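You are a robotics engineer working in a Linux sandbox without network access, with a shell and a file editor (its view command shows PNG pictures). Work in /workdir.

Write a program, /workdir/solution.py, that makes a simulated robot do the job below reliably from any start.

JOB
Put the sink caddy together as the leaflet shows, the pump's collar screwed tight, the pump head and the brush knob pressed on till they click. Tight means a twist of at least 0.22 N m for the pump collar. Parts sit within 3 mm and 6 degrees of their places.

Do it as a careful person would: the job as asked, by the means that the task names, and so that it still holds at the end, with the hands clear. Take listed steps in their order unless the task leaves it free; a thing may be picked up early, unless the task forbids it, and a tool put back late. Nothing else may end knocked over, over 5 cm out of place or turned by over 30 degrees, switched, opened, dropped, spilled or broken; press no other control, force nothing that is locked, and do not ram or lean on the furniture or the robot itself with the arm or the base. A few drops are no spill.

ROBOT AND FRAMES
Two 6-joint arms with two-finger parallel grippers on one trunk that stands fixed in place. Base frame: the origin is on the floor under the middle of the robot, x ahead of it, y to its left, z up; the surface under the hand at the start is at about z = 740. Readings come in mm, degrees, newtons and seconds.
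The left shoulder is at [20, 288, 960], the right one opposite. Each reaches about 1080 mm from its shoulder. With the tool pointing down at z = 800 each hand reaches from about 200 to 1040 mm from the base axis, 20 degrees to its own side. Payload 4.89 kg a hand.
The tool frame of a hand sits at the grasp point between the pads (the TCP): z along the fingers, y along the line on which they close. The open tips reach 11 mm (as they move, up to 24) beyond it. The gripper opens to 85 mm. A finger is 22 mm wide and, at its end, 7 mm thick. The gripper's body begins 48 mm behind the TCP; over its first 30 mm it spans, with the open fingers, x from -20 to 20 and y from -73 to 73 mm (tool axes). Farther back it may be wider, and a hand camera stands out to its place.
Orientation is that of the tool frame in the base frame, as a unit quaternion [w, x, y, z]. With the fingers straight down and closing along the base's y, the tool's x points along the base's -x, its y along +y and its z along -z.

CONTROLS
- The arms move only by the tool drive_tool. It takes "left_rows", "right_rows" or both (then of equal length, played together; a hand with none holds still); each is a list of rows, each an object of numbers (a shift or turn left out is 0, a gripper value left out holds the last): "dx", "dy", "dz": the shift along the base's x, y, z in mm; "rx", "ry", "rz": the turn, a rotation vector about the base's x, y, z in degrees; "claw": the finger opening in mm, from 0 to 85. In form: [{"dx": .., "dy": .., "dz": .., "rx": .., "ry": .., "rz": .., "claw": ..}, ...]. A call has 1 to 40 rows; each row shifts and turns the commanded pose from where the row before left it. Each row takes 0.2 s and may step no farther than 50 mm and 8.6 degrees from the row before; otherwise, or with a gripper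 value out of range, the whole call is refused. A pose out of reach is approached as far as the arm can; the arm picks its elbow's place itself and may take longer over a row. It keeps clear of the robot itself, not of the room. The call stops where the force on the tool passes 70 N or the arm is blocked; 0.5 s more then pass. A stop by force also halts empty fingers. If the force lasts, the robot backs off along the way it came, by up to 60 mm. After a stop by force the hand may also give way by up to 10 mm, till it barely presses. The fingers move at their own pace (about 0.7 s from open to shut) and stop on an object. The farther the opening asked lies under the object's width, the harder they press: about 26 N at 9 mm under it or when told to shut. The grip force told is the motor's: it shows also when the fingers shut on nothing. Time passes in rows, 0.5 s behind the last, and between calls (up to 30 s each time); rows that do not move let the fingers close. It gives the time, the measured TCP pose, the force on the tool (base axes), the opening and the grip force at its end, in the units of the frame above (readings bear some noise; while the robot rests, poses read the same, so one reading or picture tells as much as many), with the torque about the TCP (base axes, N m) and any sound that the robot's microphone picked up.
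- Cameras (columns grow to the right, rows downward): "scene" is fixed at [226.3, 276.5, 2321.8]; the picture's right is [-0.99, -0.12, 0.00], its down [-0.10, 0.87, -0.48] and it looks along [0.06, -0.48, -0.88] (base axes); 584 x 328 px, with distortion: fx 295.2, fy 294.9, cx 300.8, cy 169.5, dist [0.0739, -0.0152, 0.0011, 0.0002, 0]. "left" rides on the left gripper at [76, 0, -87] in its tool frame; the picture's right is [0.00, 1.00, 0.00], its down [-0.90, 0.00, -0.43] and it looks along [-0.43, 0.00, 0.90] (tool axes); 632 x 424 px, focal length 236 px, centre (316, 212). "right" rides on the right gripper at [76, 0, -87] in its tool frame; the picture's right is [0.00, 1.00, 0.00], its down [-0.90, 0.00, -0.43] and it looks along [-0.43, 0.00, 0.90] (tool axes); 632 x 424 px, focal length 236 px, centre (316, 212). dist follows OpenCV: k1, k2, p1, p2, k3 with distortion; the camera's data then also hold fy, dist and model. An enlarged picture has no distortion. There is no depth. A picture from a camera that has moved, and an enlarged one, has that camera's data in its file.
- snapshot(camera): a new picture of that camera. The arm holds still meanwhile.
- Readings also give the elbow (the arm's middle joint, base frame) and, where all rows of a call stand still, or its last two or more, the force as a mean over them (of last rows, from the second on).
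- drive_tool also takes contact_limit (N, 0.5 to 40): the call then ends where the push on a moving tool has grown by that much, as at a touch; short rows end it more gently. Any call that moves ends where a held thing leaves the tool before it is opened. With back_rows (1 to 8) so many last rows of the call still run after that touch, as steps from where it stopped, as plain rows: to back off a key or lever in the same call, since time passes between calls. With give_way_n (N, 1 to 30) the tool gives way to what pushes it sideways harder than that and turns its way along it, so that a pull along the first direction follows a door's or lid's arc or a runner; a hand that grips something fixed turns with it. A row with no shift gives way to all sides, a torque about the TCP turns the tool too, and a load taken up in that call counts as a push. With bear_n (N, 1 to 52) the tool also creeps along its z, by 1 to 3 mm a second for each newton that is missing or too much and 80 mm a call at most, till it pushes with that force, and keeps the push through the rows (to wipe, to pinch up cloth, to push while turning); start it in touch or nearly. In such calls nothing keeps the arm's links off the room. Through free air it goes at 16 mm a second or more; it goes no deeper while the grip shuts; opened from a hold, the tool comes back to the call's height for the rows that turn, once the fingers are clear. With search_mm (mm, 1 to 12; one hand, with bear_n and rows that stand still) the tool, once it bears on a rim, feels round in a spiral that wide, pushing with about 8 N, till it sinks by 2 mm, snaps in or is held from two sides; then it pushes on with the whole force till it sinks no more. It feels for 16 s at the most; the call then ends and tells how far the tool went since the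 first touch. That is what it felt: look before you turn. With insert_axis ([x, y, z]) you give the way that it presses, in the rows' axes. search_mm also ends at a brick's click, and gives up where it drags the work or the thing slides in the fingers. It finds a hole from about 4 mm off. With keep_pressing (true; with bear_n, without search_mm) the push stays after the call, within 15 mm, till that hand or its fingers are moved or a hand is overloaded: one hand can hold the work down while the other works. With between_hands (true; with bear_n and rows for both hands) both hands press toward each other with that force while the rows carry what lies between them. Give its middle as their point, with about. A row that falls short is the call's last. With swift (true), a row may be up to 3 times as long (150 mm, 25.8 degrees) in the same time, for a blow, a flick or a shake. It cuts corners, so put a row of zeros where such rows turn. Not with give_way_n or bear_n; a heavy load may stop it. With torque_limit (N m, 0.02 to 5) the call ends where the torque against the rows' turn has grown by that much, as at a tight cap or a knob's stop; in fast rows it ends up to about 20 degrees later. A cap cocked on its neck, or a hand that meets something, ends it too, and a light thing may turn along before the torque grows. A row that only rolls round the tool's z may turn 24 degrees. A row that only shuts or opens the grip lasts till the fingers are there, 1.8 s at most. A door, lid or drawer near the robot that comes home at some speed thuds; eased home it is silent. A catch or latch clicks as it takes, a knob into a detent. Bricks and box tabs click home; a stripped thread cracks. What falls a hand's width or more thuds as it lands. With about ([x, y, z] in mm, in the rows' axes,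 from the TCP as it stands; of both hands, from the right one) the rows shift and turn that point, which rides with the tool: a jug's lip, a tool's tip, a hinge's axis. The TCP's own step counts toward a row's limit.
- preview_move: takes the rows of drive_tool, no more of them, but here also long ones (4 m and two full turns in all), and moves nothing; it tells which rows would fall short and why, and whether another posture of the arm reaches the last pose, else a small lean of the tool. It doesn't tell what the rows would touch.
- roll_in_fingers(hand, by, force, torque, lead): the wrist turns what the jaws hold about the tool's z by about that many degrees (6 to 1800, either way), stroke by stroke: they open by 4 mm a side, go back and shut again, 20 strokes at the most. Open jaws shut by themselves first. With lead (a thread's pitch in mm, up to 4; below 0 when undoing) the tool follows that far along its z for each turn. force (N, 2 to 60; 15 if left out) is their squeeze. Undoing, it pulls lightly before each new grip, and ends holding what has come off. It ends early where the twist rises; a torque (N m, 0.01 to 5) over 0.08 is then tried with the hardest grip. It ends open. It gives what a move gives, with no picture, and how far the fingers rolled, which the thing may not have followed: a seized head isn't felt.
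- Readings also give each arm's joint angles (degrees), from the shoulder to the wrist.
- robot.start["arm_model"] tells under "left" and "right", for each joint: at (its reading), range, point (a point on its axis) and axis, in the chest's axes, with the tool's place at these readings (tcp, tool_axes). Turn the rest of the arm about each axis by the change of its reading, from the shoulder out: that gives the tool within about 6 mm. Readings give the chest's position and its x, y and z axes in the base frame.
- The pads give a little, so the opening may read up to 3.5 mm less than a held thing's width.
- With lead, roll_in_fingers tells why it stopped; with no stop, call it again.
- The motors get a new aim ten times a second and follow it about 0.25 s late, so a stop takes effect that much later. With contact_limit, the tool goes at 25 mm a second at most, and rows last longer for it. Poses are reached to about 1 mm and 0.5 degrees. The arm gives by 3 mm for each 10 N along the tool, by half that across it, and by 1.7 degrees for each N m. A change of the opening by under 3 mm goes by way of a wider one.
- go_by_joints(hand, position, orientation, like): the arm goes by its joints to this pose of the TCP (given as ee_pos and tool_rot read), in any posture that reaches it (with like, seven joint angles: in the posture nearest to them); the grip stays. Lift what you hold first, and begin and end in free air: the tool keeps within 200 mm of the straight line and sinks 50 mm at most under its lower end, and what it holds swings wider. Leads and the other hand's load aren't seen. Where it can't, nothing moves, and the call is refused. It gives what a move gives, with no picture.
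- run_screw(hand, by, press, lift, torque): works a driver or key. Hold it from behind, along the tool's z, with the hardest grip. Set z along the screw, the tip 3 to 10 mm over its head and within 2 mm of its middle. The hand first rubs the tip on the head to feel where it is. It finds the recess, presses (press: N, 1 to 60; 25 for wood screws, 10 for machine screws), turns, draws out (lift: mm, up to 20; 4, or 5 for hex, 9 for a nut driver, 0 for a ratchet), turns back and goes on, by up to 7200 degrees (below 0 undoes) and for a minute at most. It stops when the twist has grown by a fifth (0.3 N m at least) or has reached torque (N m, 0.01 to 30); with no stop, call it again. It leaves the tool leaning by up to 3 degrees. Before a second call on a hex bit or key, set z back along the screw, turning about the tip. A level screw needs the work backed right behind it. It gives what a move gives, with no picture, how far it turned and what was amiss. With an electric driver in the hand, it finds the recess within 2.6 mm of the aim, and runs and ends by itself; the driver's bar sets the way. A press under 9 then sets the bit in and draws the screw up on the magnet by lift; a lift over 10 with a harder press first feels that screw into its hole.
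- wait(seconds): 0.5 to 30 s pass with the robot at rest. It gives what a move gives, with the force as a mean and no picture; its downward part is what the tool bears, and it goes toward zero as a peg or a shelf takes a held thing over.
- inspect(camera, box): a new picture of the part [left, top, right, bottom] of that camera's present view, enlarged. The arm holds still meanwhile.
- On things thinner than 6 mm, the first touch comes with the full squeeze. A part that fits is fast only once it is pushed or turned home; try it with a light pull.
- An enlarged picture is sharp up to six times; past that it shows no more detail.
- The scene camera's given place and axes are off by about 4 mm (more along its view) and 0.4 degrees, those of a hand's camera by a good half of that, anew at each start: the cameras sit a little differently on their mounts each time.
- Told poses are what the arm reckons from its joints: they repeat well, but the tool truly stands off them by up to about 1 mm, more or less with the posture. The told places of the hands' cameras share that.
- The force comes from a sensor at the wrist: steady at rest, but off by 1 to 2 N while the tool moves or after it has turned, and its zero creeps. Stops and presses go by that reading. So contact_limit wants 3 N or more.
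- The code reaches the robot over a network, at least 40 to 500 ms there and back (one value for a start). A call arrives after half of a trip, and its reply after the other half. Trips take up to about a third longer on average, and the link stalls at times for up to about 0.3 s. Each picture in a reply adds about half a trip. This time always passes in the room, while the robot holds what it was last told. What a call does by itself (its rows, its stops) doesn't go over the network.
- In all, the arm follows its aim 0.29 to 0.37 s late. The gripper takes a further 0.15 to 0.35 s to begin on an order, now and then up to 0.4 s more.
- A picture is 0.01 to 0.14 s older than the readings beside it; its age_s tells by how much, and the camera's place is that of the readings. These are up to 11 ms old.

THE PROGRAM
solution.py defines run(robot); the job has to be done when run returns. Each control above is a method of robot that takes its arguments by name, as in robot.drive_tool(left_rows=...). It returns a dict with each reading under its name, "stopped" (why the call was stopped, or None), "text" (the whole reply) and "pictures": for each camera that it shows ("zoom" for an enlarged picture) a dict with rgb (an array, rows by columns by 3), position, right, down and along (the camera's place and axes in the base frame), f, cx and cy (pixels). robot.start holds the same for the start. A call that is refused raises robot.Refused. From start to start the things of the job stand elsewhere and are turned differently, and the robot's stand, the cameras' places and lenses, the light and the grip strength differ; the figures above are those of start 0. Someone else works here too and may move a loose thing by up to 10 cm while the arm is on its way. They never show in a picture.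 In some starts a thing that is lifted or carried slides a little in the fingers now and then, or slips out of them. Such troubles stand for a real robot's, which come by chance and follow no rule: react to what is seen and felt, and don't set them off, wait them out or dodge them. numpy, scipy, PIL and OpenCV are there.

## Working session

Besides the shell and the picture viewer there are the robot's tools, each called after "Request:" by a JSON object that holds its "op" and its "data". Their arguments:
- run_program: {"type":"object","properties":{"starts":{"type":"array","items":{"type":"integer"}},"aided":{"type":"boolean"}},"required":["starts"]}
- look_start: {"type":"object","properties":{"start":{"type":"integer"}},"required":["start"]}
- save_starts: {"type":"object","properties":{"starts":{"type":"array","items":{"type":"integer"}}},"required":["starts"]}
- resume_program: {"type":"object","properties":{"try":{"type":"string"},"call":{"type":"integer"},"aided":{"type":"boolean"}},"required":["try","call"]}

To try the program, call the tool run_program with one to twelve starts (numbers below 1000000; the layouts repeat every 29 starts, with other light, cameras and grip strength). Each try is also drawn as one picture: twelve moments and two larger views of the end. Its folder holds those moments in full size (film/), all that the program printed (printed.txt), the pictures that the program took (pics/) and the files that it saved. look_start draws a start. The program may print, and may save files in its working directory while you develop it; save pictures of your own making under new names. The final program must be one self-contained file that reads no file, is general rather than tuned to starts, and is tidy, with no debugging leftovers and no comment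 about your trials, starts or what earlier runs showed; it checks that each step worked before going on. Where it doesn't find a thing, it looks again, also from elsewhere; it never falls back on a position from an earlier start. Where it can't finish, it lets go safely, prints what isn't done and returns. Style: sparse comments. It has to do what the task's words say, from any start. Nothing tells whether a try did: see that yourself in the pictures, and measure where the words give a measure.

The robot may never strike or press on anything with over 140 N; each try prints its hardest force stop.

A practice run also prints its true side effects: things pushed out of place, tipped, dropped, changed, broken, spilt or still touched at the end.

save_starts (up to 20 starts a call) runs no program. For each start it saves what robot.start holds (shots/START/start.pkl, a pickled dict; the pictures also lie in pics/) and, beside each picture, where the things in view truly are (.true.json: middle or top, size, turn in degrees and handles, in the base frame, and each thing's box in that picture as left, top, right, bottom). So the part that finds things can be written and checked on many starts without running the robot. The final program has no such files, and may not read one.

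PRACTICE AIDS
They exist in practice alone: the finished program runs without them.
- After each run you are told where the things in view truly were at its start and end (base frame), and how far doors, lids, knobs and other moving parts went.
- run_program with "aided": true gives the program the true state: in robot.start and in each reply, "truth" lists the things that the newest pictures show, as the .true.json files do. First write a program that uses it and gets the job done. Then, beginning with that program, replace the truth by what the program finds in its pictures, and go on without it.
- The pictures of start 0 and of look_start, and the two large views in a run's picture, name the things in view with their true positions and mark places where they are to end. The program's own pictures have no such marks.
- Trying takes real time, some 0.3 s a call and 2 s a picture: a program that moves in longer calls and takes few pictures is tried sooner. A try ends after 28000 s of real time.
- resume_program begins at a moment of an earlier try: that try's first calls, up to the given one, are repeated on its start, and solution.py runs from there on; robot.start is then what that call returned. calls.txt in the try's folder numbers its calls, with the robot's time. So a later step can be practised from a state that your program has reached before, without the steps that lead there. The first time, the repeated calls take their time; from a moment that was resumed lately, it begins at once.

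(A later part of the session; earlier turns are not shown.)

```bash
cd /workdir && cat src/a_geom.py src/b_parts.py src/c_hand.py
```

```text
"""Assembles the sink caddy in the order of its leaflet. Lengths are in mm, angles in degrees."""
from contextlib import suppress
from copy import copy
from functools import cached_property, lru_cache
from itertools import product

import cv2
import numpy as np
from scipy import ndimage
from scipy.spatial.transform import Rotation

X, Y, Z = np.eye(3)
TABLE = 740.0


class Trouble(Exception):
    """A step went wrong; it may be tried again."""


# ---------------------------------------------------------------- geometry

def length(v):
    return np.sqrt(np.einsum('...i,...i', v, v))


def unit(v):
    return v / np.maximum(length(v), 1e-9)[..., None]


def turn(axis, degrees):
    return cv2.Rodrigues(unit(np.asarray(axis, float)) * np.radians(degrees))[0]


def rotvec(R):
    return Rotation.from_matrix(R).as_rotvec(degrees=True)


def angle(a, b):
    return np.degrees(np.arccos(np.clip((unit(a) * unit(b)).sum(-1), -1, 1)))


def align(a, b):
    """The shortest turn that takes direction a to direction b."""
    axis = np.cross(a, b)
    return turn(axis if np.linalg.norm(axis) > 1e-9 else X, angle(a, b))


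def heading(v):
    return np.degrees(np.arctan2(v[1], v[0]))


def wrap(degrees, period=360):
    return (degrees + period / 2) % period - period / 2


class Pose:
    """A place and an orientation, or a whole array of them."""

    def __init__(self, p=(0, 0, 0), R=np.eye(3)):
        p, R = np.array(p, float), np.array(R, float)
        many = np.broadcast_shapes(p.shape[:-1], R.shape[:-2])
        self.p, self.R = np.broadcast_to(p, many + (3,)), np.broadcast_to(R, many + (3, 3))

    def __matmul__(self, other):
        return Pose((self.R @ other.p[..., None])[..., 0] + self.p, self.R @ other.R)

    def __add__(self, shift):
        return Pose(self.p + shift, self.R)

    def __getitem__(self, index):
        return Pose(self.p[index], self.R[index])

    def __len__(self):
        return len(self.p)

    def apply(self, points):
        P = np.asarray(points, float)
        return P @ self.R.swapaxes(-1, -2) + (self.p[..., None, :] if P.ndim > 1 else self.p)

    def local(self, points):
        P = np.asarray(points, float)
        return (P - (self.p[..., None, :] if P.ndim > 1 else self.p)) @ self.R

    def inv(self):
        return Pose(-self.p @ self.R, self.R.T)

    def turned(self, R, about):
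        return Pose(R @ (self.p - about) + about, R @ self.R)

    def back(self, distance):
        return self + -distance * self.axis

    @property
    def axis(self):
        return self.R[..., 2]

    @property
    def yaw(self):
        return heading(self.R[:, 0])


def stack(poses):
    return Pose([pose.p for pose in poses], [pose.R for pose in poses])


def outline(a, b, r, steps):
    """Corners of a rectangle with half sizes a, b and corner radius r, anticlockwise."""
    if a == b == r:
        t = (np.arange(4 * steps) + 0.5) * np.pi / 2 / steps
        return r * np.stack([np.cos(t), np.sin(t)], 1)
    t = (np.arange(4)[:, None] + np.linspace(0, 1, steps)).ravel() * np.pi / 2
    signs = np.repeat([[1, 1], [-1, 1], [-1, -1], [1, -1]], steps, 0)
    return signs * [a - r, b - r] + r * np.stack([np.cos(t), np.sin(t)], 1)


class Solid:
    """Rounded rectangles (z, a, b, r) stacked along z."""

    def __init__(self, levels, at=(0, 0), seen=True):
        self.levels, self.at, self.seen = np.array(levels, float), np.array(at, float), seen
        _, a, b, r = self.levels[0]
        steps = 12 if a == b == r else 5 if r else 1
        self.rings = np.array([np.c_[outline(a, b, r, steps) + at, np.full(4 * steps, z)]
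                               for z, a, b, r in self.levels])

    def distance(self, P):
        zs = self.levels[:, 0]
        a, b, r = (np.interp(P[..., 2], zs, self.levels[:, k]) for k in (1, 2, 3))
        u, v = np.abs(P[..., 0] - self.at[0]) - a + r, np.abs(P[..., 1] - self.at[1]) - b + r
        side = np.hypot(np.maximum(u, 0), np.maximum(v, 0)) + np.minimum(np.maximum(u, v), 0) - r
        end = np.maximum(zs[0] - P[..., 2], P[..., 2] - zs[-1])
        return np.hypot(np.maximum(side, 0), np.maximum(end, 0)) + np.minimum(np.maximum(side, end), 0)

    def edges(self):
        """Rows of start, end and the normals of the two faces that meet there."""
        V = self.rings
        W = np.roll(V, -1, 1)
        sides = unit(np.cross(W[1:] - V[:-1], V[1:] - W[:-1]))
        cap = np.broadcast_to(Z, V[:1].shape)
        faces = np.concatenate([-cap, sides, cap])
        around = np.stack([V, W, faces[:-1], faces[1:]], 2)
        upward = np.stack([V[:-1], V[1:], sides, np.roll(sides, 1, 1)], 2)
        return np.concatenate([around.reshape(-1, 4, 3), upward.reshape(-1, 4, 3)])

    def skin(self, spacing):
        low, high = self.rings.min((0, 1)), self.rings.max((0, 1))
        points = []
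        for z in np.linspace(low[2], high[2], int((high[2] - low[2]) / spacing) + 2):
            a, b, r = (np.interp(z, self.levels[:, 0], self.levels[:, k]) for k in (1, 2, 3))
            for k in np.arange(1, 0, -spacing / min(a, b)) if z in (low[2], high[2]) else [1]:
                loop = outline(a * k, b * k, r * k, 5) + self.at
                loop = np.r_[loop, loop[:1]]
                way = np.r_[0, np.cumsum(np.linalg.norm(np.diff(loop, axis=0), axis=1))]
                s = np.linspace(0, way[-1], int(way[-1] / spacing) + 4, endpoint=False)
                points.append(np.c_[np.interp(s, way, loop[:, 0]), np.interp(s, way, loop[:, 1]), 0 * s + z])
        return np.concatenate(points)


def lathe(*profile, **options):
    return Solid([(z, r, r, r) for r, z in profile], **options)


def block(a, b, low, high, **options):
    return Solid([(low, a, b, 0), (high, a, b, 0)], **options)


def rim(a, b, r, z, at=(0, 0), facing=Z):
    """The edge of a hole in a flat face."""
    loop = outline(a, b, r, 12 if r else 1) + at
    V = np.c_[loop, np.full(len(loop), z)]
    normal = np.broadcast_to(facing, V.shape)
    return np.stack([V, np.roll(V, -1, 0), normal, normal], 1)


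def bore(r, z, **options):
    return rim(r, r, r, z, **options)


class Shape:
    def __init__(self, solids, rims=()):
        self.solids = solids
        corners = np.concatenate([s.rings.reshape(-1, 3) for s in solids])
        self.corners, self.height = corners, corners[:, 2].max()
        self.middle = (corners.min(0) + corners.max(0)) / 2
        self.radius = np.linalg.norm(corners - self.middle, axis=1).max()
        self.skin = np.concatenate([s.skin(np.clip(self.radius / 7, 3, 7)) for s in solids])
        self.bulk = self.skin.mean(0)
        edges = np.concatenate([*rims, *(s.edges() for s in solids if s.seen)])
        drawn = np.arange(len(edges)) < sum(map(len, rims))
        span = edges[:, 1] - edges[:, 0]
        count = np.ceil(length(span) / np.clip(self.radius / 20, 1, 3.5)).astype(int)
        of = np.repeat(np.arange(len(edges)), count)
        along = np.concatenate([(np.arange(n) + 0.5) / max(n, 1) for n in count])
        self.points = edges[of, 0] + span[of] * along[:, None]
        self.tangents, self.normals, self.drawn = unit(span[of]), edges[of, 2:], drawn[of]
        self.lengths = length(span)[of] / count[of]

    def distance(self, P):
        return np.min([s.distance(P) for s in self.solids], 0)

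    def hides(self, P, eye, depth=0.2):
        """Which of the points P lie behind this shape, seen from the eye."""
        ray = unit(eye - P)
        nearest = ((self.middle - P) * ray).sum(1)
        near = length(P + np.maximum(nearest, 0)[:, None] * ray - self.middle) < self.radius + 3
        if near.any():
            steps = np.linspace(np.maximum(nearest[near] - self.radius, 0.8), nearest[near] + self.radius, 36).T
            near[near] = (self.distance(P[near, None] + steps[..., None] * ray[near, None]) < -depth).any(1)
        return near

    def visible_edges(self, eye):
        facing = np.einsum('nkj,nj->nk', self.normals, eye - self.points) > 0
        border = facing[:, 0] != facing[:, 1]
        index = np.flatnonzero(border | (self.drawn & facing[:, 0]))
        return index[~self.hides(self.points[index], eye)]


# ---------------------------------------------------------------- the parts

SHAPES = {
    'caddy': Shape([block(120, 41.8, 0, 3.4, seen=False), block(120, 41.8, 3.4, 31.4)],
                   [rim(27.1, 27.1, 0, 31.4, (-83.1, 0)), bore(29.2, 31.4, at=(-12, 0)),
                    rim(41.2, 33.2, 0, 31.4, (73.1, 0))]),
    'rack': Shape([block(54.8, 59.8, 0, 21.5), lathe((8, 21.5), (8, 60), at=(25, 30)),
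                   block(2.5, 24, 22, 36, at=(18.7, -30), seen=False),
                   block(2.5, 24, 22, 36, at=(31.3, -30), seen=False)],
                  [bore(7, 21.5, at=(-27.5, y)) for y in (-30, 30)]),
    'bottle': Shape([Solid([(z, 26 - cut, 26 - cut, 5.8 - cut) for z, cut in
                            ((0, 4), (4, 0), (82.8, 0), (85.5, 0.7), (87.4, 2.7), (88.2, 5.3))]),
                     lathe((13.8, 88.2), (13.8, 107.5), (13.3, 108))], [bore(10.35, 107.85)]),
    'seal': Shape([lathe((13.4, 0), (14.1, 0.7), (14.1, 7.4), (13.5, 8))], [bore(10.8, 8)]),
    'barrel': Shape([lathe((3, 0), (3, 47), (9.7, 52.5), (9.7, 100)), lathe((14, 100), (14, 104))], [bore(7.9, 104)]),
    'spring': Shape([lathe((5.55, 0), (5.55, 33.5))]),
    'piston': Shape([lathe((5.5, 0), (6.25, 0.8), (6.25, 14)), lathe((4.5, 14), (4.5, 49), (3.5, 50))]),
    'collar': Shape([lathe((18.2, 0), (18.2, 29))], [bore(18.1, 29), bore(6, 29)]),
    'head': Shape([lathe((13, 0), (13, 19.8), (10.8, 22)),
                   Solid([(z, 4.5 - cut, 14 - cut, 0) for z, cut in ((13.6, 1.2), (14.8, 0), (19, 0), (20.2, 1.2))],
                         at=(0, -26))]),
    'cup': Shape([lathe((26.5, 0), (27.8, 1.3), (27.8, 36))], [bore(27.7, 36), bore(25.8, 36)]),
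    'brush': Shape([lathe((21.5, 0), (21.5, 24), seen=False), lathe((21.5, 24), (22.5, 25), (22.5, 43), (19.5, 46)),
                    lathe((6, 46), (6, 56.8), (4.7, 58.2))]),
    'knob': Shape([lathe((13, 0), (12, 14), (18, 22.7), (18, 36.6), (16.4, 40.4), (10, 44.5), (3, 46))]),
    'grid': Shape([block(39.9, 31.8, 0, 3), block(38, 29.5, 3, 6, seen=False),
                   block(2.2, 26, 3, 31.6, at=(5.8, 0)), block(2.2, 26, 3, 31.6, at=(-5.8, 0))]),
    'fin': Shape([Solid([(z, 2.9, b, 0) for z, b in
                         ((0, 29.7), (59.6, 29.7), (65.3, 28.6), (70.2, 25.3), (73.5, 20.4), (74.6, 14.7))])]),
}


class Fitting:
    """How a part goes in: on which parent and where, and how it may be held and laid down.

    entry: height over the seat where it meets the parent; drop: height from which it may be let go;
    period: turn about its axis after which it looks the same, 0 if round;
    holds: level, width and heading of each line on which the fingers may close;
    rests: tilts in which it can stay on the table.
    """

    def __init__(self, parent, seat, entry, drop, holds, rests=(0, 90), period=0, reversible=False, snaps=False):
        self.parent, self.seat, self.entry, self.drop, self.holds = parent, np.array(seat, float), entry, drop, holds
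        self.rests, self.period, self.reversible, self.snaps = rests, period, reversible, snaps


STEPS = {
    'bottle': Fitting('caddy', (-83.1, 0, 11), 21, 0, [(70, 52, 90), (50, 52, 90)], period=90),
    'seal': Fitting('bottle', (0, 0, 108), 0, 0, [(5.2, 28, 90)], reversible=True),
    'barrel': Fitting('bottle', (0, 0, 16), 100, 46, [(102, 28, 90), (84, 19, 90), (70, 19, 90)], (84, 180)),
    'spring': Fitting('barrel', (0, 0, 55), 49, 38, [(27, 11.1, 90)], reversible=True),
    'piston': Fitting('barrel', (0, 0, 89), 15, 0, [(40, 9, 90), (31, 9, 90)], (0, 93)),
    'collar': Fitting('barrel', (0, 0, 87), 52, 0, [(16, 36.5, 90)], (0, 90, 180)),
    'head': Fitting('piston', (0, 0, 39), 11, 0, [(12, 26, a) for a in (0, 180, 20, -20, 160, 200)],
                    (0, 90, 180), period=360, snaps=True),
    'cup': Fitting('caddy', (-12, 0, 11), 21, 6, [(29.5, 56, 90), (18, 56, 90)], (0, 90, 180)),
    'brush': Fitting('cup', (0, 0, 4), 32, 6, [(37, 45, 90), (53, 12, 90)]),
    'knob': Fitting('brush', (0, 0, 46), 12, 0, [(29.5, 35.5, 90)], (0, 90, 77), snaps=True),
    'grid': Fitting('caddy', (73.1, 0, 11), 21, 6, [(22, 16, 0), (27, 52, 90)], (0, 90, 138, 180), period=180),
    'fin': Fitting('grid', (0, 0, 3), 29, 6, [(60, 5.8, 0), (48, 60, 90)], (90,), period=180),
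}


# ---------------------------------------------------------------- the hand

DOWN = np.diag([-1.0, 1, -1])
CAMERA = Pose((76, 0, -87), turn(Y, -25.55) @ turn(Z, 90))
FOCAL, PICTURE = 235.6, np.array([632, 424])
OPEN = 85.0

# Edges of an open finger, y counted from its pad: the target for calibrating the hand's camera.
PAD_EDGES = np.array([[(-10.72, 0, -18), (-10.76, 0, 4)], [(-5, 0, 10.41), (5, 0, 10.41)],
                      [(9.5, 1.5, 9.43), (9.5, 6, 9.43)], [(11, 1.65, -25), (11, 1.63, 5)],
                      [(11, 6.74, -25), (11, 6.68, 5)], [(11, 2.3, -26.78), (11, 6, -26.78)]])


def tip_reach(opening):
    return np.sqrt(57.15 ** 2 - (opening / 2 - 5) ** 2) - 32.7


@lru_cache(None)
def hand_balls(opening):
    """The hand as rows of x, y, z, radius and the gap to keep round that ball; the pads come first."""
    h, t = opening / 2, tip_reach(opening)
    knuckle, heel = np.array([h + 8.5, t - 45]), np.array([h + 27, t - 52])
    crank = np.array([np.interp(opening, (0, 30, 60, 85), (56, 62, 65, 64)), -66 - 0.28 * opening])
    side = [(x, h + 3.5, t - d, 3.5, 1) for x in (-7.3, 0, 7.3) for d in np.linspace(3.5, 34, 6)]
    side += [(x, h + 10, t - d, 3.5, 1.5) for x in (-4.5, 4.5) for d in np.linspace(10, 36, 5)]
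    links = [*np.linspace(knuckle, (12, -81), 5), *np.linspace(heel, crank, 5), (knuckle + heel) / 2]
    side += [(x, y, z, 8, 3) for x in (-9, 9) for y, z in links]
    side += [(0, 12, -69, 21, 3), (0, 30, -86, 21, 3), (0, 48, -84, 12, 3)]
    both = np.repeat(side, 2, 0) * np.tile([[1] * 5, [1, -1, 1, 1, 1]], (len(side), 1))
    rest = [(24 * np.cos(a), 24 * np.sin(a), -114, 16, 4) for a in np.arange(8) * np.pi / 4]
    rest += [(0, 0, z, 41, 8) for z in range(-135, -270, -30)]
    rest += [(-43, y, z, 16, 4) for y in (-6, 6) for z in (-96, -114)]
    rest += [(81, -6, -101, 19, 5), (81, 6, -101, 19, 5), (55, 0, -116, 14, 4)]
    return np.r_[both, rest]


PAD_BALLS = 36


def hand_hides(P, opening):
    """Which points, given in the tool's frame, the hand hides from its own camera."""
    balls = hand_balls(round(opening))
    balls = balls[balls[:, 2] > -100]
    C, span = balls[:, :3] - CAMERA.p, P - CAMERA.p
    ahead = unit(span) @ C.T
    along = np.minimum(ahead, length(span)[:, None])
    covered = (C * C).sum(1) - 2 * along * ahead + along ** 2 < (balls[:, 3] + 1.5 * balls[:, 4]) ** 2
    between_pads = (abs(P[:, 1]) < opening / 2 - 0.7) & (span[:, 2] > -0.75 * span[:, 0])
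    return covered.any(1) & ~between_pads
```

```bash
cd /workdir && cat src/d_view.py src/e_fit.py src/f_arm.py
```

```text
# ---------------------------------------------------------------- pictures

# Ranges of greenness, warmth and brightness, counted from those of the table.
COLOURS = {
    'table': ((-0.05, 0.06), (-0.14, 0.17), (-1.3, 0.6)),
    'caddy': ((-0.15, -0.07), (-0.08, 0.17), (-0.7, 1)),
    'rack': ((-0.12, -0.02), (0.2, 0.6), (-0.8, 0.5)),
    'bottle': ((-0.2, 0.25), (0.62, 2.2), (-2, 0)),
    'seal': ((-0.8, -0.27), (0.5, 1.4), (-1.7, 0.2)),
    'barrel': ((-0.15, -0.06), (-0.15, 0.18), (-0.65, 1)),
    'spring': ((-0.16, -0.035), (-0.15, 0.14), (-0.9, 0.7)),
    'piston': ((-0.24, 0), (-1.3, -0.35), (-1.3, 0.3)),
    'collar': ((-0.24, -0.07), (-0.15, 0.29), (-0.95, 0.9)),
    'head': ((-0.18, -0.01), (-0.12, 0.08), (-1.8, -0.25)),
    'cup': ((-0.19, -0.06), (-0.15, 0.14), (-1.1, 0.9)),
    'brush': ((-0.12, -0.02), (0.24, 0.58), (-0.9, 0.5)),
    'knob': ((-0.2, -0.07), (0.26, 0.56), (-1.5, -0.3)),
    'grid': ((-0.17, -0.07), (-0.26, 0.01), (-1.9, -0.3)),
    'fin': ((0.035, 0.26), (-0.7, 0.1), (-1.3, 0.1)),
}
SCATTER = np.r_[np.zeros((1, 6)), np.random.default_rng(0).uniform(-1, 1, (199, 6))]


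def tints(rgb):
    """Greenness, warmth and brightness on a log scale; the first two hardly change in a shadow."""
    return np.log(rgb + 12) @ np.float32([[-1 / 2, 1, 1 / 3], [1, 0, 1 / 3], [-1 / 2, -1, 1 / 3]])


def sample(image, uv, border=cv2.BORDER_CONSTANT):
    flat = uv.reshape(-1, 2).astype(np.float32)
    grid = np.pad(flat, ((0, -len(flat) % 512 or 512), (0, 0))).reshape(-1, 512, 2)
    values = cv2.remap(image, grid, None, cv2.INTER_LINEAR, borderMode=border)
    return values.reshape(-1, *image.shape[2:])[:len(flat)].reshape(uv.shape[:-1] + image.shape[2:])


def contrast(a, b):
    return 24 * length(np.sqrt(a + 20) - np.sqrt(b + 20))


class View:
    def __init__(self, picture, tool, mount, opening, usual_tint=None):
        self.image = cv2.GaussianBlur(np.ascontiguousarray(picture['rgb'], np.uint16) * 256, (0, 0), 0.8)
        self.f, self.centre = picture['f'], np.array([picture['cx'], picture['cy']]) - 0.5
        self.size = np.array(self.image.shape[1::-1])
        self.tool, self.camera, self.opening, self.held = tool, tool @ mount, opening, {}
        tint = tints(self.rgb(self.pixels(6)))
        green = (abs(tint[..., 0] - 0.14) < 0.07) & (abs(tint[..., 1] - 0.12) < 0.3) & (tint[..., 2] > 4.2)
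        self.table_tint = np.median(tint[green], 0) if green.mean() > 0.06 else None
        self.reference = np.float32(next(t for t in (self.table_tint, usual_tint, (0.12, 0.13, 5)) if t is not None))

    def pixels(self, step):
        return np.stack(np.meshgrid(*(np.arange(0.0, n, step) for n in self.size)), -1)

    def project(self, P):
        q = self.camera.local(P)
        return q[..., :2] / np.maximum(q[..., 2:], 1) * self.f + self.centre

    def shows(self, P):
        uv = self.project(P)
        shown = (uv > 3).all(1) & (uv < self.size - 4).all(1)
        shown[shown] = ~hand_hides(self.tool.local(P[shown]), self.opening)
        return shown

    @cached_property
    def unhidden(self):
        """A mask, at half size, of what the hand leaves in sight."""
        uv = self.pixels(8) + 3.5
        rays = np.c_[(uv.reshape(-1, 2) - self.centre) / self.f, np.ones(uv.size // 2)]
        shown = np.uint8(255 * self.shows(self.camera.apply(500 * rays))).reshape(uv.shape[:2])
        return cv2.erode(cv2.resize(shown, tuple(self.size // 2), interpolation=cv2.INTER_NEAREST), None)

    def cover(self, P):
        """A mask, at half size, of the hull of the points P."""
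        mask = np.zeros_like(self.unhidden)
        if self.camera.local(P)[:, 2].min() > 30:
            cv2.fillConvexPoly(mask, cv2.convexHull(np.int32(self.project(P) / 2 + 0.5)), 1)
        return cv2.dilate(mask, np.ones((5, 5)))

    def rgb(self, uv):
        return sample(self.image, uv, cv2.BORDER_REPLICATE) / np.float32(256)

    def likeness(self, name, rgb):
        """How well colours fit that of the named thing, from 0 to 1."""
        tint, (low, high) = tints(rgb) - self.reference, np.float32(COLOURS[name]).T
        inside = np.minimum(tint - low, high - tint) / np.float32([0.025, 0.1, 0.2])
        return np.clip(np.minimum(np.minimum(inside[..., 0], inside[..., 1]), inside[..., 2]) + 0.5, 0, 1)

    def steps(self, uv, normal, reach):
        """The strongest steps of colour across each point: their offsets in pixels, and their strengths."""
        s = np.arange(-np.ceil(reach) - 2, np.ceil(reach) + 3)
        line = uv[:, None] + s[:, None] * normal[:, None]
        beside = (normal[:, ::-1] * [1, -1])[:, None]
        profile = sum(self.rgb(line + k * beside) for k in (-1, 0, 1)) / 3
        slope = contrast(profile[:, 2:], profile[:, :-2])
        a, b, c = slope[:, :-2], slope[:, 1:-1], slope[:, 2:]
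        offset = s[2:-2] + np.clip(0.5 * (a - c) / np.minimum(a - 2 * b + c, -1e-6), -1, 1)
        strength = ((b >= a) & (b > c)) * b ** 2 / (b ** 2 + 10 ** 2) * (0.7 + 0.3 * b / (b.max(1)[:, None] + 1e-6))
        best = np.argsort(-strength, 1)[:, :5]
        return np.take_along_axis(offset, best, 1), np.take_along_axis(strength, best, 1)


class Edges:
    """Model edges in a picture: their places, outward normals, and pixels moved across per mm of shift."""

    def __init__(self, view, P, tangent, outward):
        self.view, self.P, self.uv = view, P, view.project(P)
        flow = (view.project(P + 0.1 * np.eye(3)[:, None]) - self.uv).transpose(1, 2, 0) / 0.1
        normal = unit(np.einsum('nij,nj->ni', flow, tangent))[:, ::-1] * [1, -1]
        pull = np.einsum('ni,nij->nj', normal, flow)
        sign = np.where((pull * outward).sum(1) < 0, -1, 1)[:, None]
        self.normal, self.pull, self.scale = normal * sign, pull * sign, length(pull)

    def sides(self, P, gap):
        """The colours just inside and just outside the edges, were they at the places P."""
        uv, across = self.view.project(P), self.normal * np.hypot(gap * self.scale, 1)[:, None]
        return self.view.rgb(uv - across), self.view.rgb(uv + across)

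    def terms(self, frame, reach, weight):
        J = np.c_[self.pull @ frame.R, np.radians(np.cross(self.P - frame.p, self.pull)) @ frame.R]
        steps = self.view.steps(self.uv, self.normal, reach * np.median(self.scale) + 2)
        noise = np.hypot(0.8, self.scale * np.maximum(length(self.P - self.view.camera.p) - 220, 0) / 200)
        return J, self.scale, noise, *steps, weight * np.ones(len(J))


def nudged(pose, move, frame):
    R = Rotation.from_rotvec(move[..., 3:] @ frame.R.T, degrees=True).as_matrix()
    return pose.turned(R, frame.p) + move[..., :3] @ frame.R.T


def lattice(*axes):
    return np.stack(np.meshgrid(*axes, indexing='ij'), -1).reshape(-1, len(axes))


def settle(J, scale, noise, offset, strength, weight, spread, start, reach):
    """The small move that best lays the edges on the steps near them, and the support they then have."""
    free = spread > 0
    A, prior = J[:, free], 1 / spread[free] ** 2

    def match(moves, blur):
        sigma = np.hypot(blur * scale, noise)
        gap = offset - (moves @ J.T)[..., None]
        likely = strength * np.exp(-0.5 * (gap / sigma[:, None]) ** 2)
        best = likely.argmax(2)[..., None]
        return *(np.take_along_axis(values, best, 2)[..., 0] for values in (weight[:, None] * likely, gap)), sigma

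    moves = SCATTER * np.minimum(2 * spread, reach * scale.mean() / (abs(J).max(0) + 1e-9))
    moves = moves[[0, *np.argsort(-match(moves, reach / 5)[0].sum(1))[:7]]]
    for blur in np.geomspace(max(reach / 3.5, 0.2), 0.2, 6):
        support, gap, sigma = match(moves, blur)
        weighted = A.T * (support / sigma ** 2)[:, None]
        push = weighted @ gap[..., None] - (prior * (start + moves)[:, free])[..., None]
        moves[:, free] += np.linalg.solve(weighted @ A + np.diag(prior), push)[..., 0]
    support = support.sum(1) / weight.sum()
    best = (support - 0.004 * (start + moves)[:, free] ** 2 @ prior).argmax()
    return moves[best], support[best]


def calibrate(pictures, opening):
    """The camera's pose in the tool's frame, from pictures of the open fingers, and how well they fit."""
    ends = [(PAD_EDGES + [0, opening / 2, 0]) * [1, side, 1] for side in (1, -1)]
    fingers = [(View(picture, Pose(), CAMERA, opening), np.concatenate([np.linspace(a, b, 14) for a, b in lines]),
                np.repeat(unit(lines[:, 1] - lines[:, 0]), 14, 0)) for picture, lines in zip(pictures, ends)]
    spread, sideways, results = np.array([3, 3, 6, 0.3, 0.3, 0.3]), np.arange(-10, 10.1, 0.8), []
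    for depth in range(-12, 13, 4):
        shifts = lattice(sideways, sideways, depth)
        steps = [contrast(*Edges(view, P, T, T).sides(P + shifts[:, None] @ CAMERA.R.T, 0.7)) for view, P, T in fingers]
        total = np.r_[shifts[sum((step / (step + 30)).mean(1) for step in steps).argmax()], 0, 0, 0]
        for reach in (2, 1, 0.4):
            hand = nudged(Pose(), total, CAMERA)
            terms = [Edges(view, hand.apply(P), T, T).terms(CAMERA, reach, 20) for view, P, T in fingers]
            move, support = settle(*map(np.concatenate, zip(*terms)), spread, total, reach)
            total += move
        results.append((nudged(Pose(), total, CAMERA).inv() @ CAMERA, support))
    return max(results, key=lambda result: result[1])


# ---------------------------------------------------------------- fitting a part to pictures

def thinned(items, count):
    return items[np.linspace(0, len(items) - 1, min(count, len(items))).astype(int)]


def in_sight(view, P, name, others):
    shown = view.shows(P)
    for other, pose in {**others, **view.held}.items():
        if other != name and shown.any():
            shown[shown] = ~SHAPES[other].hides(pose.local(P[shown]), pose.local(view.camera.p))
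    return shown


@lru_cache(8)
def wiry(view, size):
    """The view, repainted white where it has detail finer than size pixels: a coil then looks solid."""
    disc = cv2.getStructuringElement(cv2.MORPH_ELLIPSE, (size, size))
    high, low = (cv2.morphologyEx(view.image, way, disc) / np.float32(256) for way in (cv2.MORPH_CLOSE, cv2.MORPH_OPEN))
    detail = contrast(high, low)
    detail = cv2.GaussianBlur(np.clip((detail - 1.5 * np.median(detail)) / 60, 0, 1), (0, 0), size / 25)
    painted = copy(view)
    painted.image = np.uint16(256 * ([100, 112, 100] + detail[..., None] * [60, 48, 60]))
    painted.reference = tints(np.float32([100, 112, 100]))
    return painted


class Sight:
    """What one picture should show of a part in a given pose: edges, and points of its skin."""

    def __init__(self, view, name, pose, others, count):
        shape = SHAPES[name]
        self.view, self.name = view, name
        index, skin = shape.visible_edges(pose.local(view.camera.p)), thinned(shape.skin, 48)
        full = shape.lengths[index].sum()
        index = thinned(index, count)
        shown = in_sight(view, pose.apply(np.r_[shape.points[index], skin]), name, others)
        self.lengths = (shape.lengths[index] * full / shape.lengths[index].sum())[shown[:len(index)]]
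        self.share = self.lengths.sum() / full
        self.skin, index = skin[shown[len(index):]], index[shown[:len(index)]]
        self.points = shape.points[index]
        self.edges = Edges(view, pose.apply(self.points), shape.tangents[index] @ pose.R.T,
                           shape.normals[index].sum(1) @ pose.R.T)

    def colour(self, poses):
        rgb = self.view.rgb(self.view.project(poses.apply(self.skin)))
        return (self.view.likeness(self.name, rgb).sum(-1) + 0.5) / (len(self.skin) + 1)

    def score(self, poses, gap):
        inner, outer = self.edges.sides(poses.apply(self.points), gap)
        step = contrast(inner, outer)
        fits = step / (step + 25) * (0.25 + self.view.likeness(self.name, inner))
        return np.average(fits, -1, self.lengths) + 0.5 * self.colour(poses)


def sights(views, name, pose, others, count):
    if name == 'spring':
        middle = pose.apply(SHAPES[name].middle)
        views = views + [wiry(view, min(int(5.5 * view.f / length(middle - view.camera.p)), 70) | 1) for view in views]
    found = [Sight(view, name, pose, others, count) for view in views]
    return [sight for sight in found if sight.share > 0.12 or sight.lengths.sum() > 70]


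def search(name, pose, frame, views, others, spread, scales):
    """The best of many poses scattered round a guess, in ever narrower rounds."""
    seen, best = sights(views, name, pose, others, 80), 0
    for scale in scales if seen else ():
        poses = nudged(pose, SCATTER * spread * scale, frame)
        gap = np.clip(scale * spread[0] / 4, 0.8, 1.2 + SHAPES[name].radius / 30)
        scores = np.average([sight.score(poses, gap) for sight in seen], 0, [sight.share for sight in seen])
        best, pose, frame = scores.max(), poses[scores.argmax()], poses[scores.argmax()] @ pose.inv() @ frame
    return best, pose, frame


def refine(name, guess, frame, views, others, spread):
    """Lays the part's edges on those in the pictures; gives the quality of the fit, from 0 to 1, and the pose."""
    total, pose = np.zeros(6), guess
    for reach in (2.8, 1.4):
        seen = sights(views, name, pose, others, 300)
        if not seen:
            return 0, guess
        terms = [sight.edges.terms(frame, reach, sight.lengths / 20) for sight in seen]
        move, support = settle(*map(np.concatenate, zip(*terms)), np.divide(spread, 2), total, reach)
        total += move
        pose = nudged(guess, total, frame)
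    return support * min(2 * np.mean([sight.colour(pose) for sight in seen]), 1), pose


def best_of(fits):
    return max(fits, key=lambda entry: entry[0], default=(0, None))


def level_frame(name, pose):
    return Pose(pose.apply(SHAPES[name].bulk), turn(Z, heading(pose.axis)))


def fit(name, guesses, views, others, spread, frame=None):
    """Quality and pose of a part that lies off one of the guesses by at most spread: three shifts, three turns."""
    spread = np.array(spread, float)
    found = [(0, guess, level_frame(name, guess) if frame is None else frame) for guess in guesses]
    for keep, scales in ((None, [1]), (4, [0.6, 0.35]), (2, [0.25, 0.12])):
        found = sorted(found, key=lambda entry: -entry[0])[:keep]
        found = [search(name, pose, axes, views, others, spread, scales) for _, pose, axes in found]
    return best_of(refine(name, pose, axes, views, others, spread) for _, pose, axes in found)


def track(name, pose, views, others):
    """Fits a resting part anew; a tilt or a wider move has to fit clearly better to be believed."""
    upright = abs(pose.axis[2]) > 0.99
    if upright:
        pose = pose.turned(align(pose.axis, np.sign(pose.axis[2]) * Z), pose.apply(SHAPES[name].bulk))
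    pitch, yaw = 0 if upright else 4, 0 if upright and name in STEPS and not STEPS[name].period else 5
    quality, pose = fit(name, [pose], views, others, (4, 4, 2, 0, pitch, yaw))
    for spread in ((11, 11, 11, 0, 2 * pitch, 3 * yaw), (4, 4, 4, 14, 14, yaw)):
        if quality < 0.72:
            better, other = fit(name, [pose], views, others, spread)
            if better > quality + 0.08:
                quality, pose = better, other
    return quality, pose


def track_held(name, pose, view):
    """Fits a part in the fingers, where it may have slid and swung about the line between the pads."""
    frame = view.tool.back(8 - tip_reach(view.opening))
    roll = 10 if name == 'head' else 0.4
    firm = refine(name, pose, frame, [view], {}, (1, 0.8, 0.7, 0.4 + roll * (1 - abs(frame.axis @ pose.axis)), 0.4, roll))
    loose = best_of([refine(name, firm[1], frame, [view], {}, (3, 0.8, 3, 2, 5, max(roll, 2))),
                     fit(name, [pose], [view], {}, (8, 0.8, 10, 2, 16, max(roll, 2)), frame)])
    return loose if loose[0] > firm[0] + 0.09 else firm


# ---------------------------------------------------------------- an arm

ARM_BASE, REACH = np.array([60, -420, 960.0]), 806
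WRIST_RADII = np.array([64, 50, 64, 50, 64, 50, 50, 50.0])


class Arm:
    def __init__(self, robot, side):
        self.robot, self.side = robot, side
        self.mirror = np.array([1, 1 if side == 'right' else -1, 1])
        self.mount, self.calibration, self.table_tint = CAMERA, 0, None
        self.holding, self.in_hand, self.width = None, None, 0
        self.sounds = []
        self.read(robot.start)

    def read(self, reply):
        w, x, y, z = reply[f'{self.side}_tool_rot']
        self.pose = Pose(reply[f'{self.side}_ee_pos'], Rotation.from_quat([x, y, z, w]).as_matrix())
        self.opening = min(reply[f'{self.side}_grip_width'], OPEN)
        self.force = np.array(reply[f'{self.side}_ft_force'])
        self.moment = np.array(reply[f'{self.side}_moment'])

    def posture(self, tool):
        """For tool poses: the reach left in the arm, the wrist's roll, and points along wrist and forearm."""
        z, x = tool.axis * self.mirror, tool.R[..., 0] * self.mirror
        third = tool.p * self.mirror - 242 * z - ARM_BASE
        out = length(third[..., :2])
        pan = np.arctan2(third[..., 1], third[..., 0]) - np.arcsin(133.3 / np.maximum(out, 134))
        across = np.stack([-np.sin(pan), np.cos(pan), 0 * pan], -1)
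        link = unit(np.cross(z, across))
        second = third - 99.7 * link
        first = second - 133.3 * across
        roll = np.degrees(np.arctan2((np.cross(link, -x) * z).sum(-1), -(x * link).sum(-1))) * self.mirror[1]
        span, toward = length(first), unit(first)
        bend = np.arccos(np.clip((span ** 2 + 392 ** 2 - 425 ** 2) / (2 * 392 * span), -1, 1))[..., None]
        forearm = np.cross(toward, across) * np.sin(bend) - toward * np.cos(bend)
        points = [third, (third + second) / 2, second, (second + first) / 2]
        points = np.stack(points + [first + d * forearm for d in (0, 70, 140, 210)], -2)
        allowed = (out > 250) & (abs(roll) < 168) & (third[..., 0] > 150)
        return np.where(allowed, REACH - span, -100), roll, (points + ARM_BASE) * self.mirror

    def balls(self, tool, opening):
        hand = hand_balls(round(opening))
        centres = np.concatenate([tool.apply(hand[:, :3]), self.posture(tool)[2]], -2)
        return centres, np.r_[hand[:, 3] + hand[:, 4], WRIST_RADII]

    def between(self, a, b, step):
        """Poses on the straight way from a to b, on which the wrist rolls within its range."""
        twist = heading(((align(a.axis, b.axis) @ a.R).T @ b.R)[:, 0])
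        roll = self.posture(b)[1] - self.posture(a)[1]
        twist = roll + wrap(twist - roll)
        count = int(max(length(b.p - a.p) / step, np.hypot(twist, 1.3 * angle(a.axis, b.axis)) / 8)) + 1
        return stack([Pose(a.p + s * (b.p - a.p),
                           align(a.axis, a.axis + s * (b.axis - a.axis)) @ a.R @ turn(Z, s * twist))
                      for s in np.linspace(0, 1, count + 1)])

    def drive(self, rows, **options):
        """Plays the rows; tells whether a limit among the options ended them."""
        for k in range(0, len(rows), 40):
            reply = self.robot.drive_tool(**{f'{self.side}_rows': rows[k:k + 40]}, **options)
            self.read(reply)
            self.sounds.append(str(reply.get('heard')))
            stopped = reply['stopped'] or ''
            if self.holding and (self.opening < self.width - 4 or 'left the tool' in stopped):
                raise Trouble(f'the {self.holding} slipped')
            if stopped and 'asked' not in stopped:
                raise Trouble(stopped)
            if stopped:
                return True
        return False

    def follow(self, poses, step=45, **options):
        rows, last = [], self.pose
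        for pose in poses:
            move = np.r_[pose.p - last.p, rotvec(pose.R @ last.R.T)]
            count = int(max(length(move[:3]) / step, length(move[3:]) / 8.5)) + 1
            rows += [dict(zip(('dx', 'dy', 'dz', 'rx', 'ry', 'rz'), (move / count).tolist()))] * count
            last = pose
        touched = self.drive(rows + [{}, {}], **options)
        if not touched and length(self.pose.p - last.p) > 12:
            raise Trouble(f'the {self.side} arm fell short')
        return touched

    def move(self, pose, step=45, **options):
        return self.follow(self.between(self.pose, pose, step)[1:], step, **options)

    def move_exactly(self, pose, step=15):
        for _ in range(4):
            self.move(pose, step)
            if length((self.pose.p - pose.p) * [1, 1, 0.4]) < 0.35:
                break

    def feel(self, pose, force, step=1.5):
        return self.move(pose, step, contact_limit=force)

    def grip(self, name, width):
        self.drive([{'claw': 0.0}])
        self.drive([{}, {}])
        if not -3.5 < self.opening - width < 2.5:
            raise Trouble(f'the fingers missed the {name}')
        self.holding, self.width = name, self.opening

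    def set_fingers(self, opening):
        opening = float(min(opening, OPEN))
        if abs(opening - self.opening) > 1:
            self.drive([{'claw': opening}])

    def let_go(self, opening):
        self.holding = None
        self.set_fingers(opening)

    def picture(self, box):
        box = [float(v) for v in box]
        for _ in range(3):
            picture = self.robot.inspect(camera=self.side, box=box)['pictures']['zoom']
            if np.percentile(picture['rgb'], 80) > 55:
                break
        return picture

    def box_round(self, P, margin):
        """The part of the picture that shows points given in the tool's frame."""
        q = self.mount.local(P)
        uv = q[:, :2] / np.maximum(q[:, 2:], 20) * FOCAL + PICTURE / 2
        share = ((np.ptp(uv, axis=0) + 2 * margin * FOCAL / np.median(q[:, 2])) / PICTURE).max()
        half = np.clip(share, 1 / 6, 0.9) * PICTURE / 2
        middle = np.clip((uv.min(0) + uv.max(0)) / 2, half, PICTURE - half)
        return np.r_[middle - half, middle + half]

    def view(self, picture):
        axes = np.array([picture[key] for key in ('right', 'down', 'along')]).T
        tool = Pose(self.pose.p, Rotation.from_matrix(axes @ CAMERA.R.T).as_matrix())
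        return View(picture, tool, self.mount, self.opening, self.table_tint)

    def view_of(self, P, margin):
        return self.view(self.picture(self.box_round(self.pose.local(P), margin)))

    def calibrate(self):
        pictures = [self.picture(self.box_round([(0, y, 0)], 28)) for y in (46, -46)]
        mount, support = calibrate(pictures, self.opening)
        if support > self.calibration:
            self.mount, self.calibration = mount, support
```

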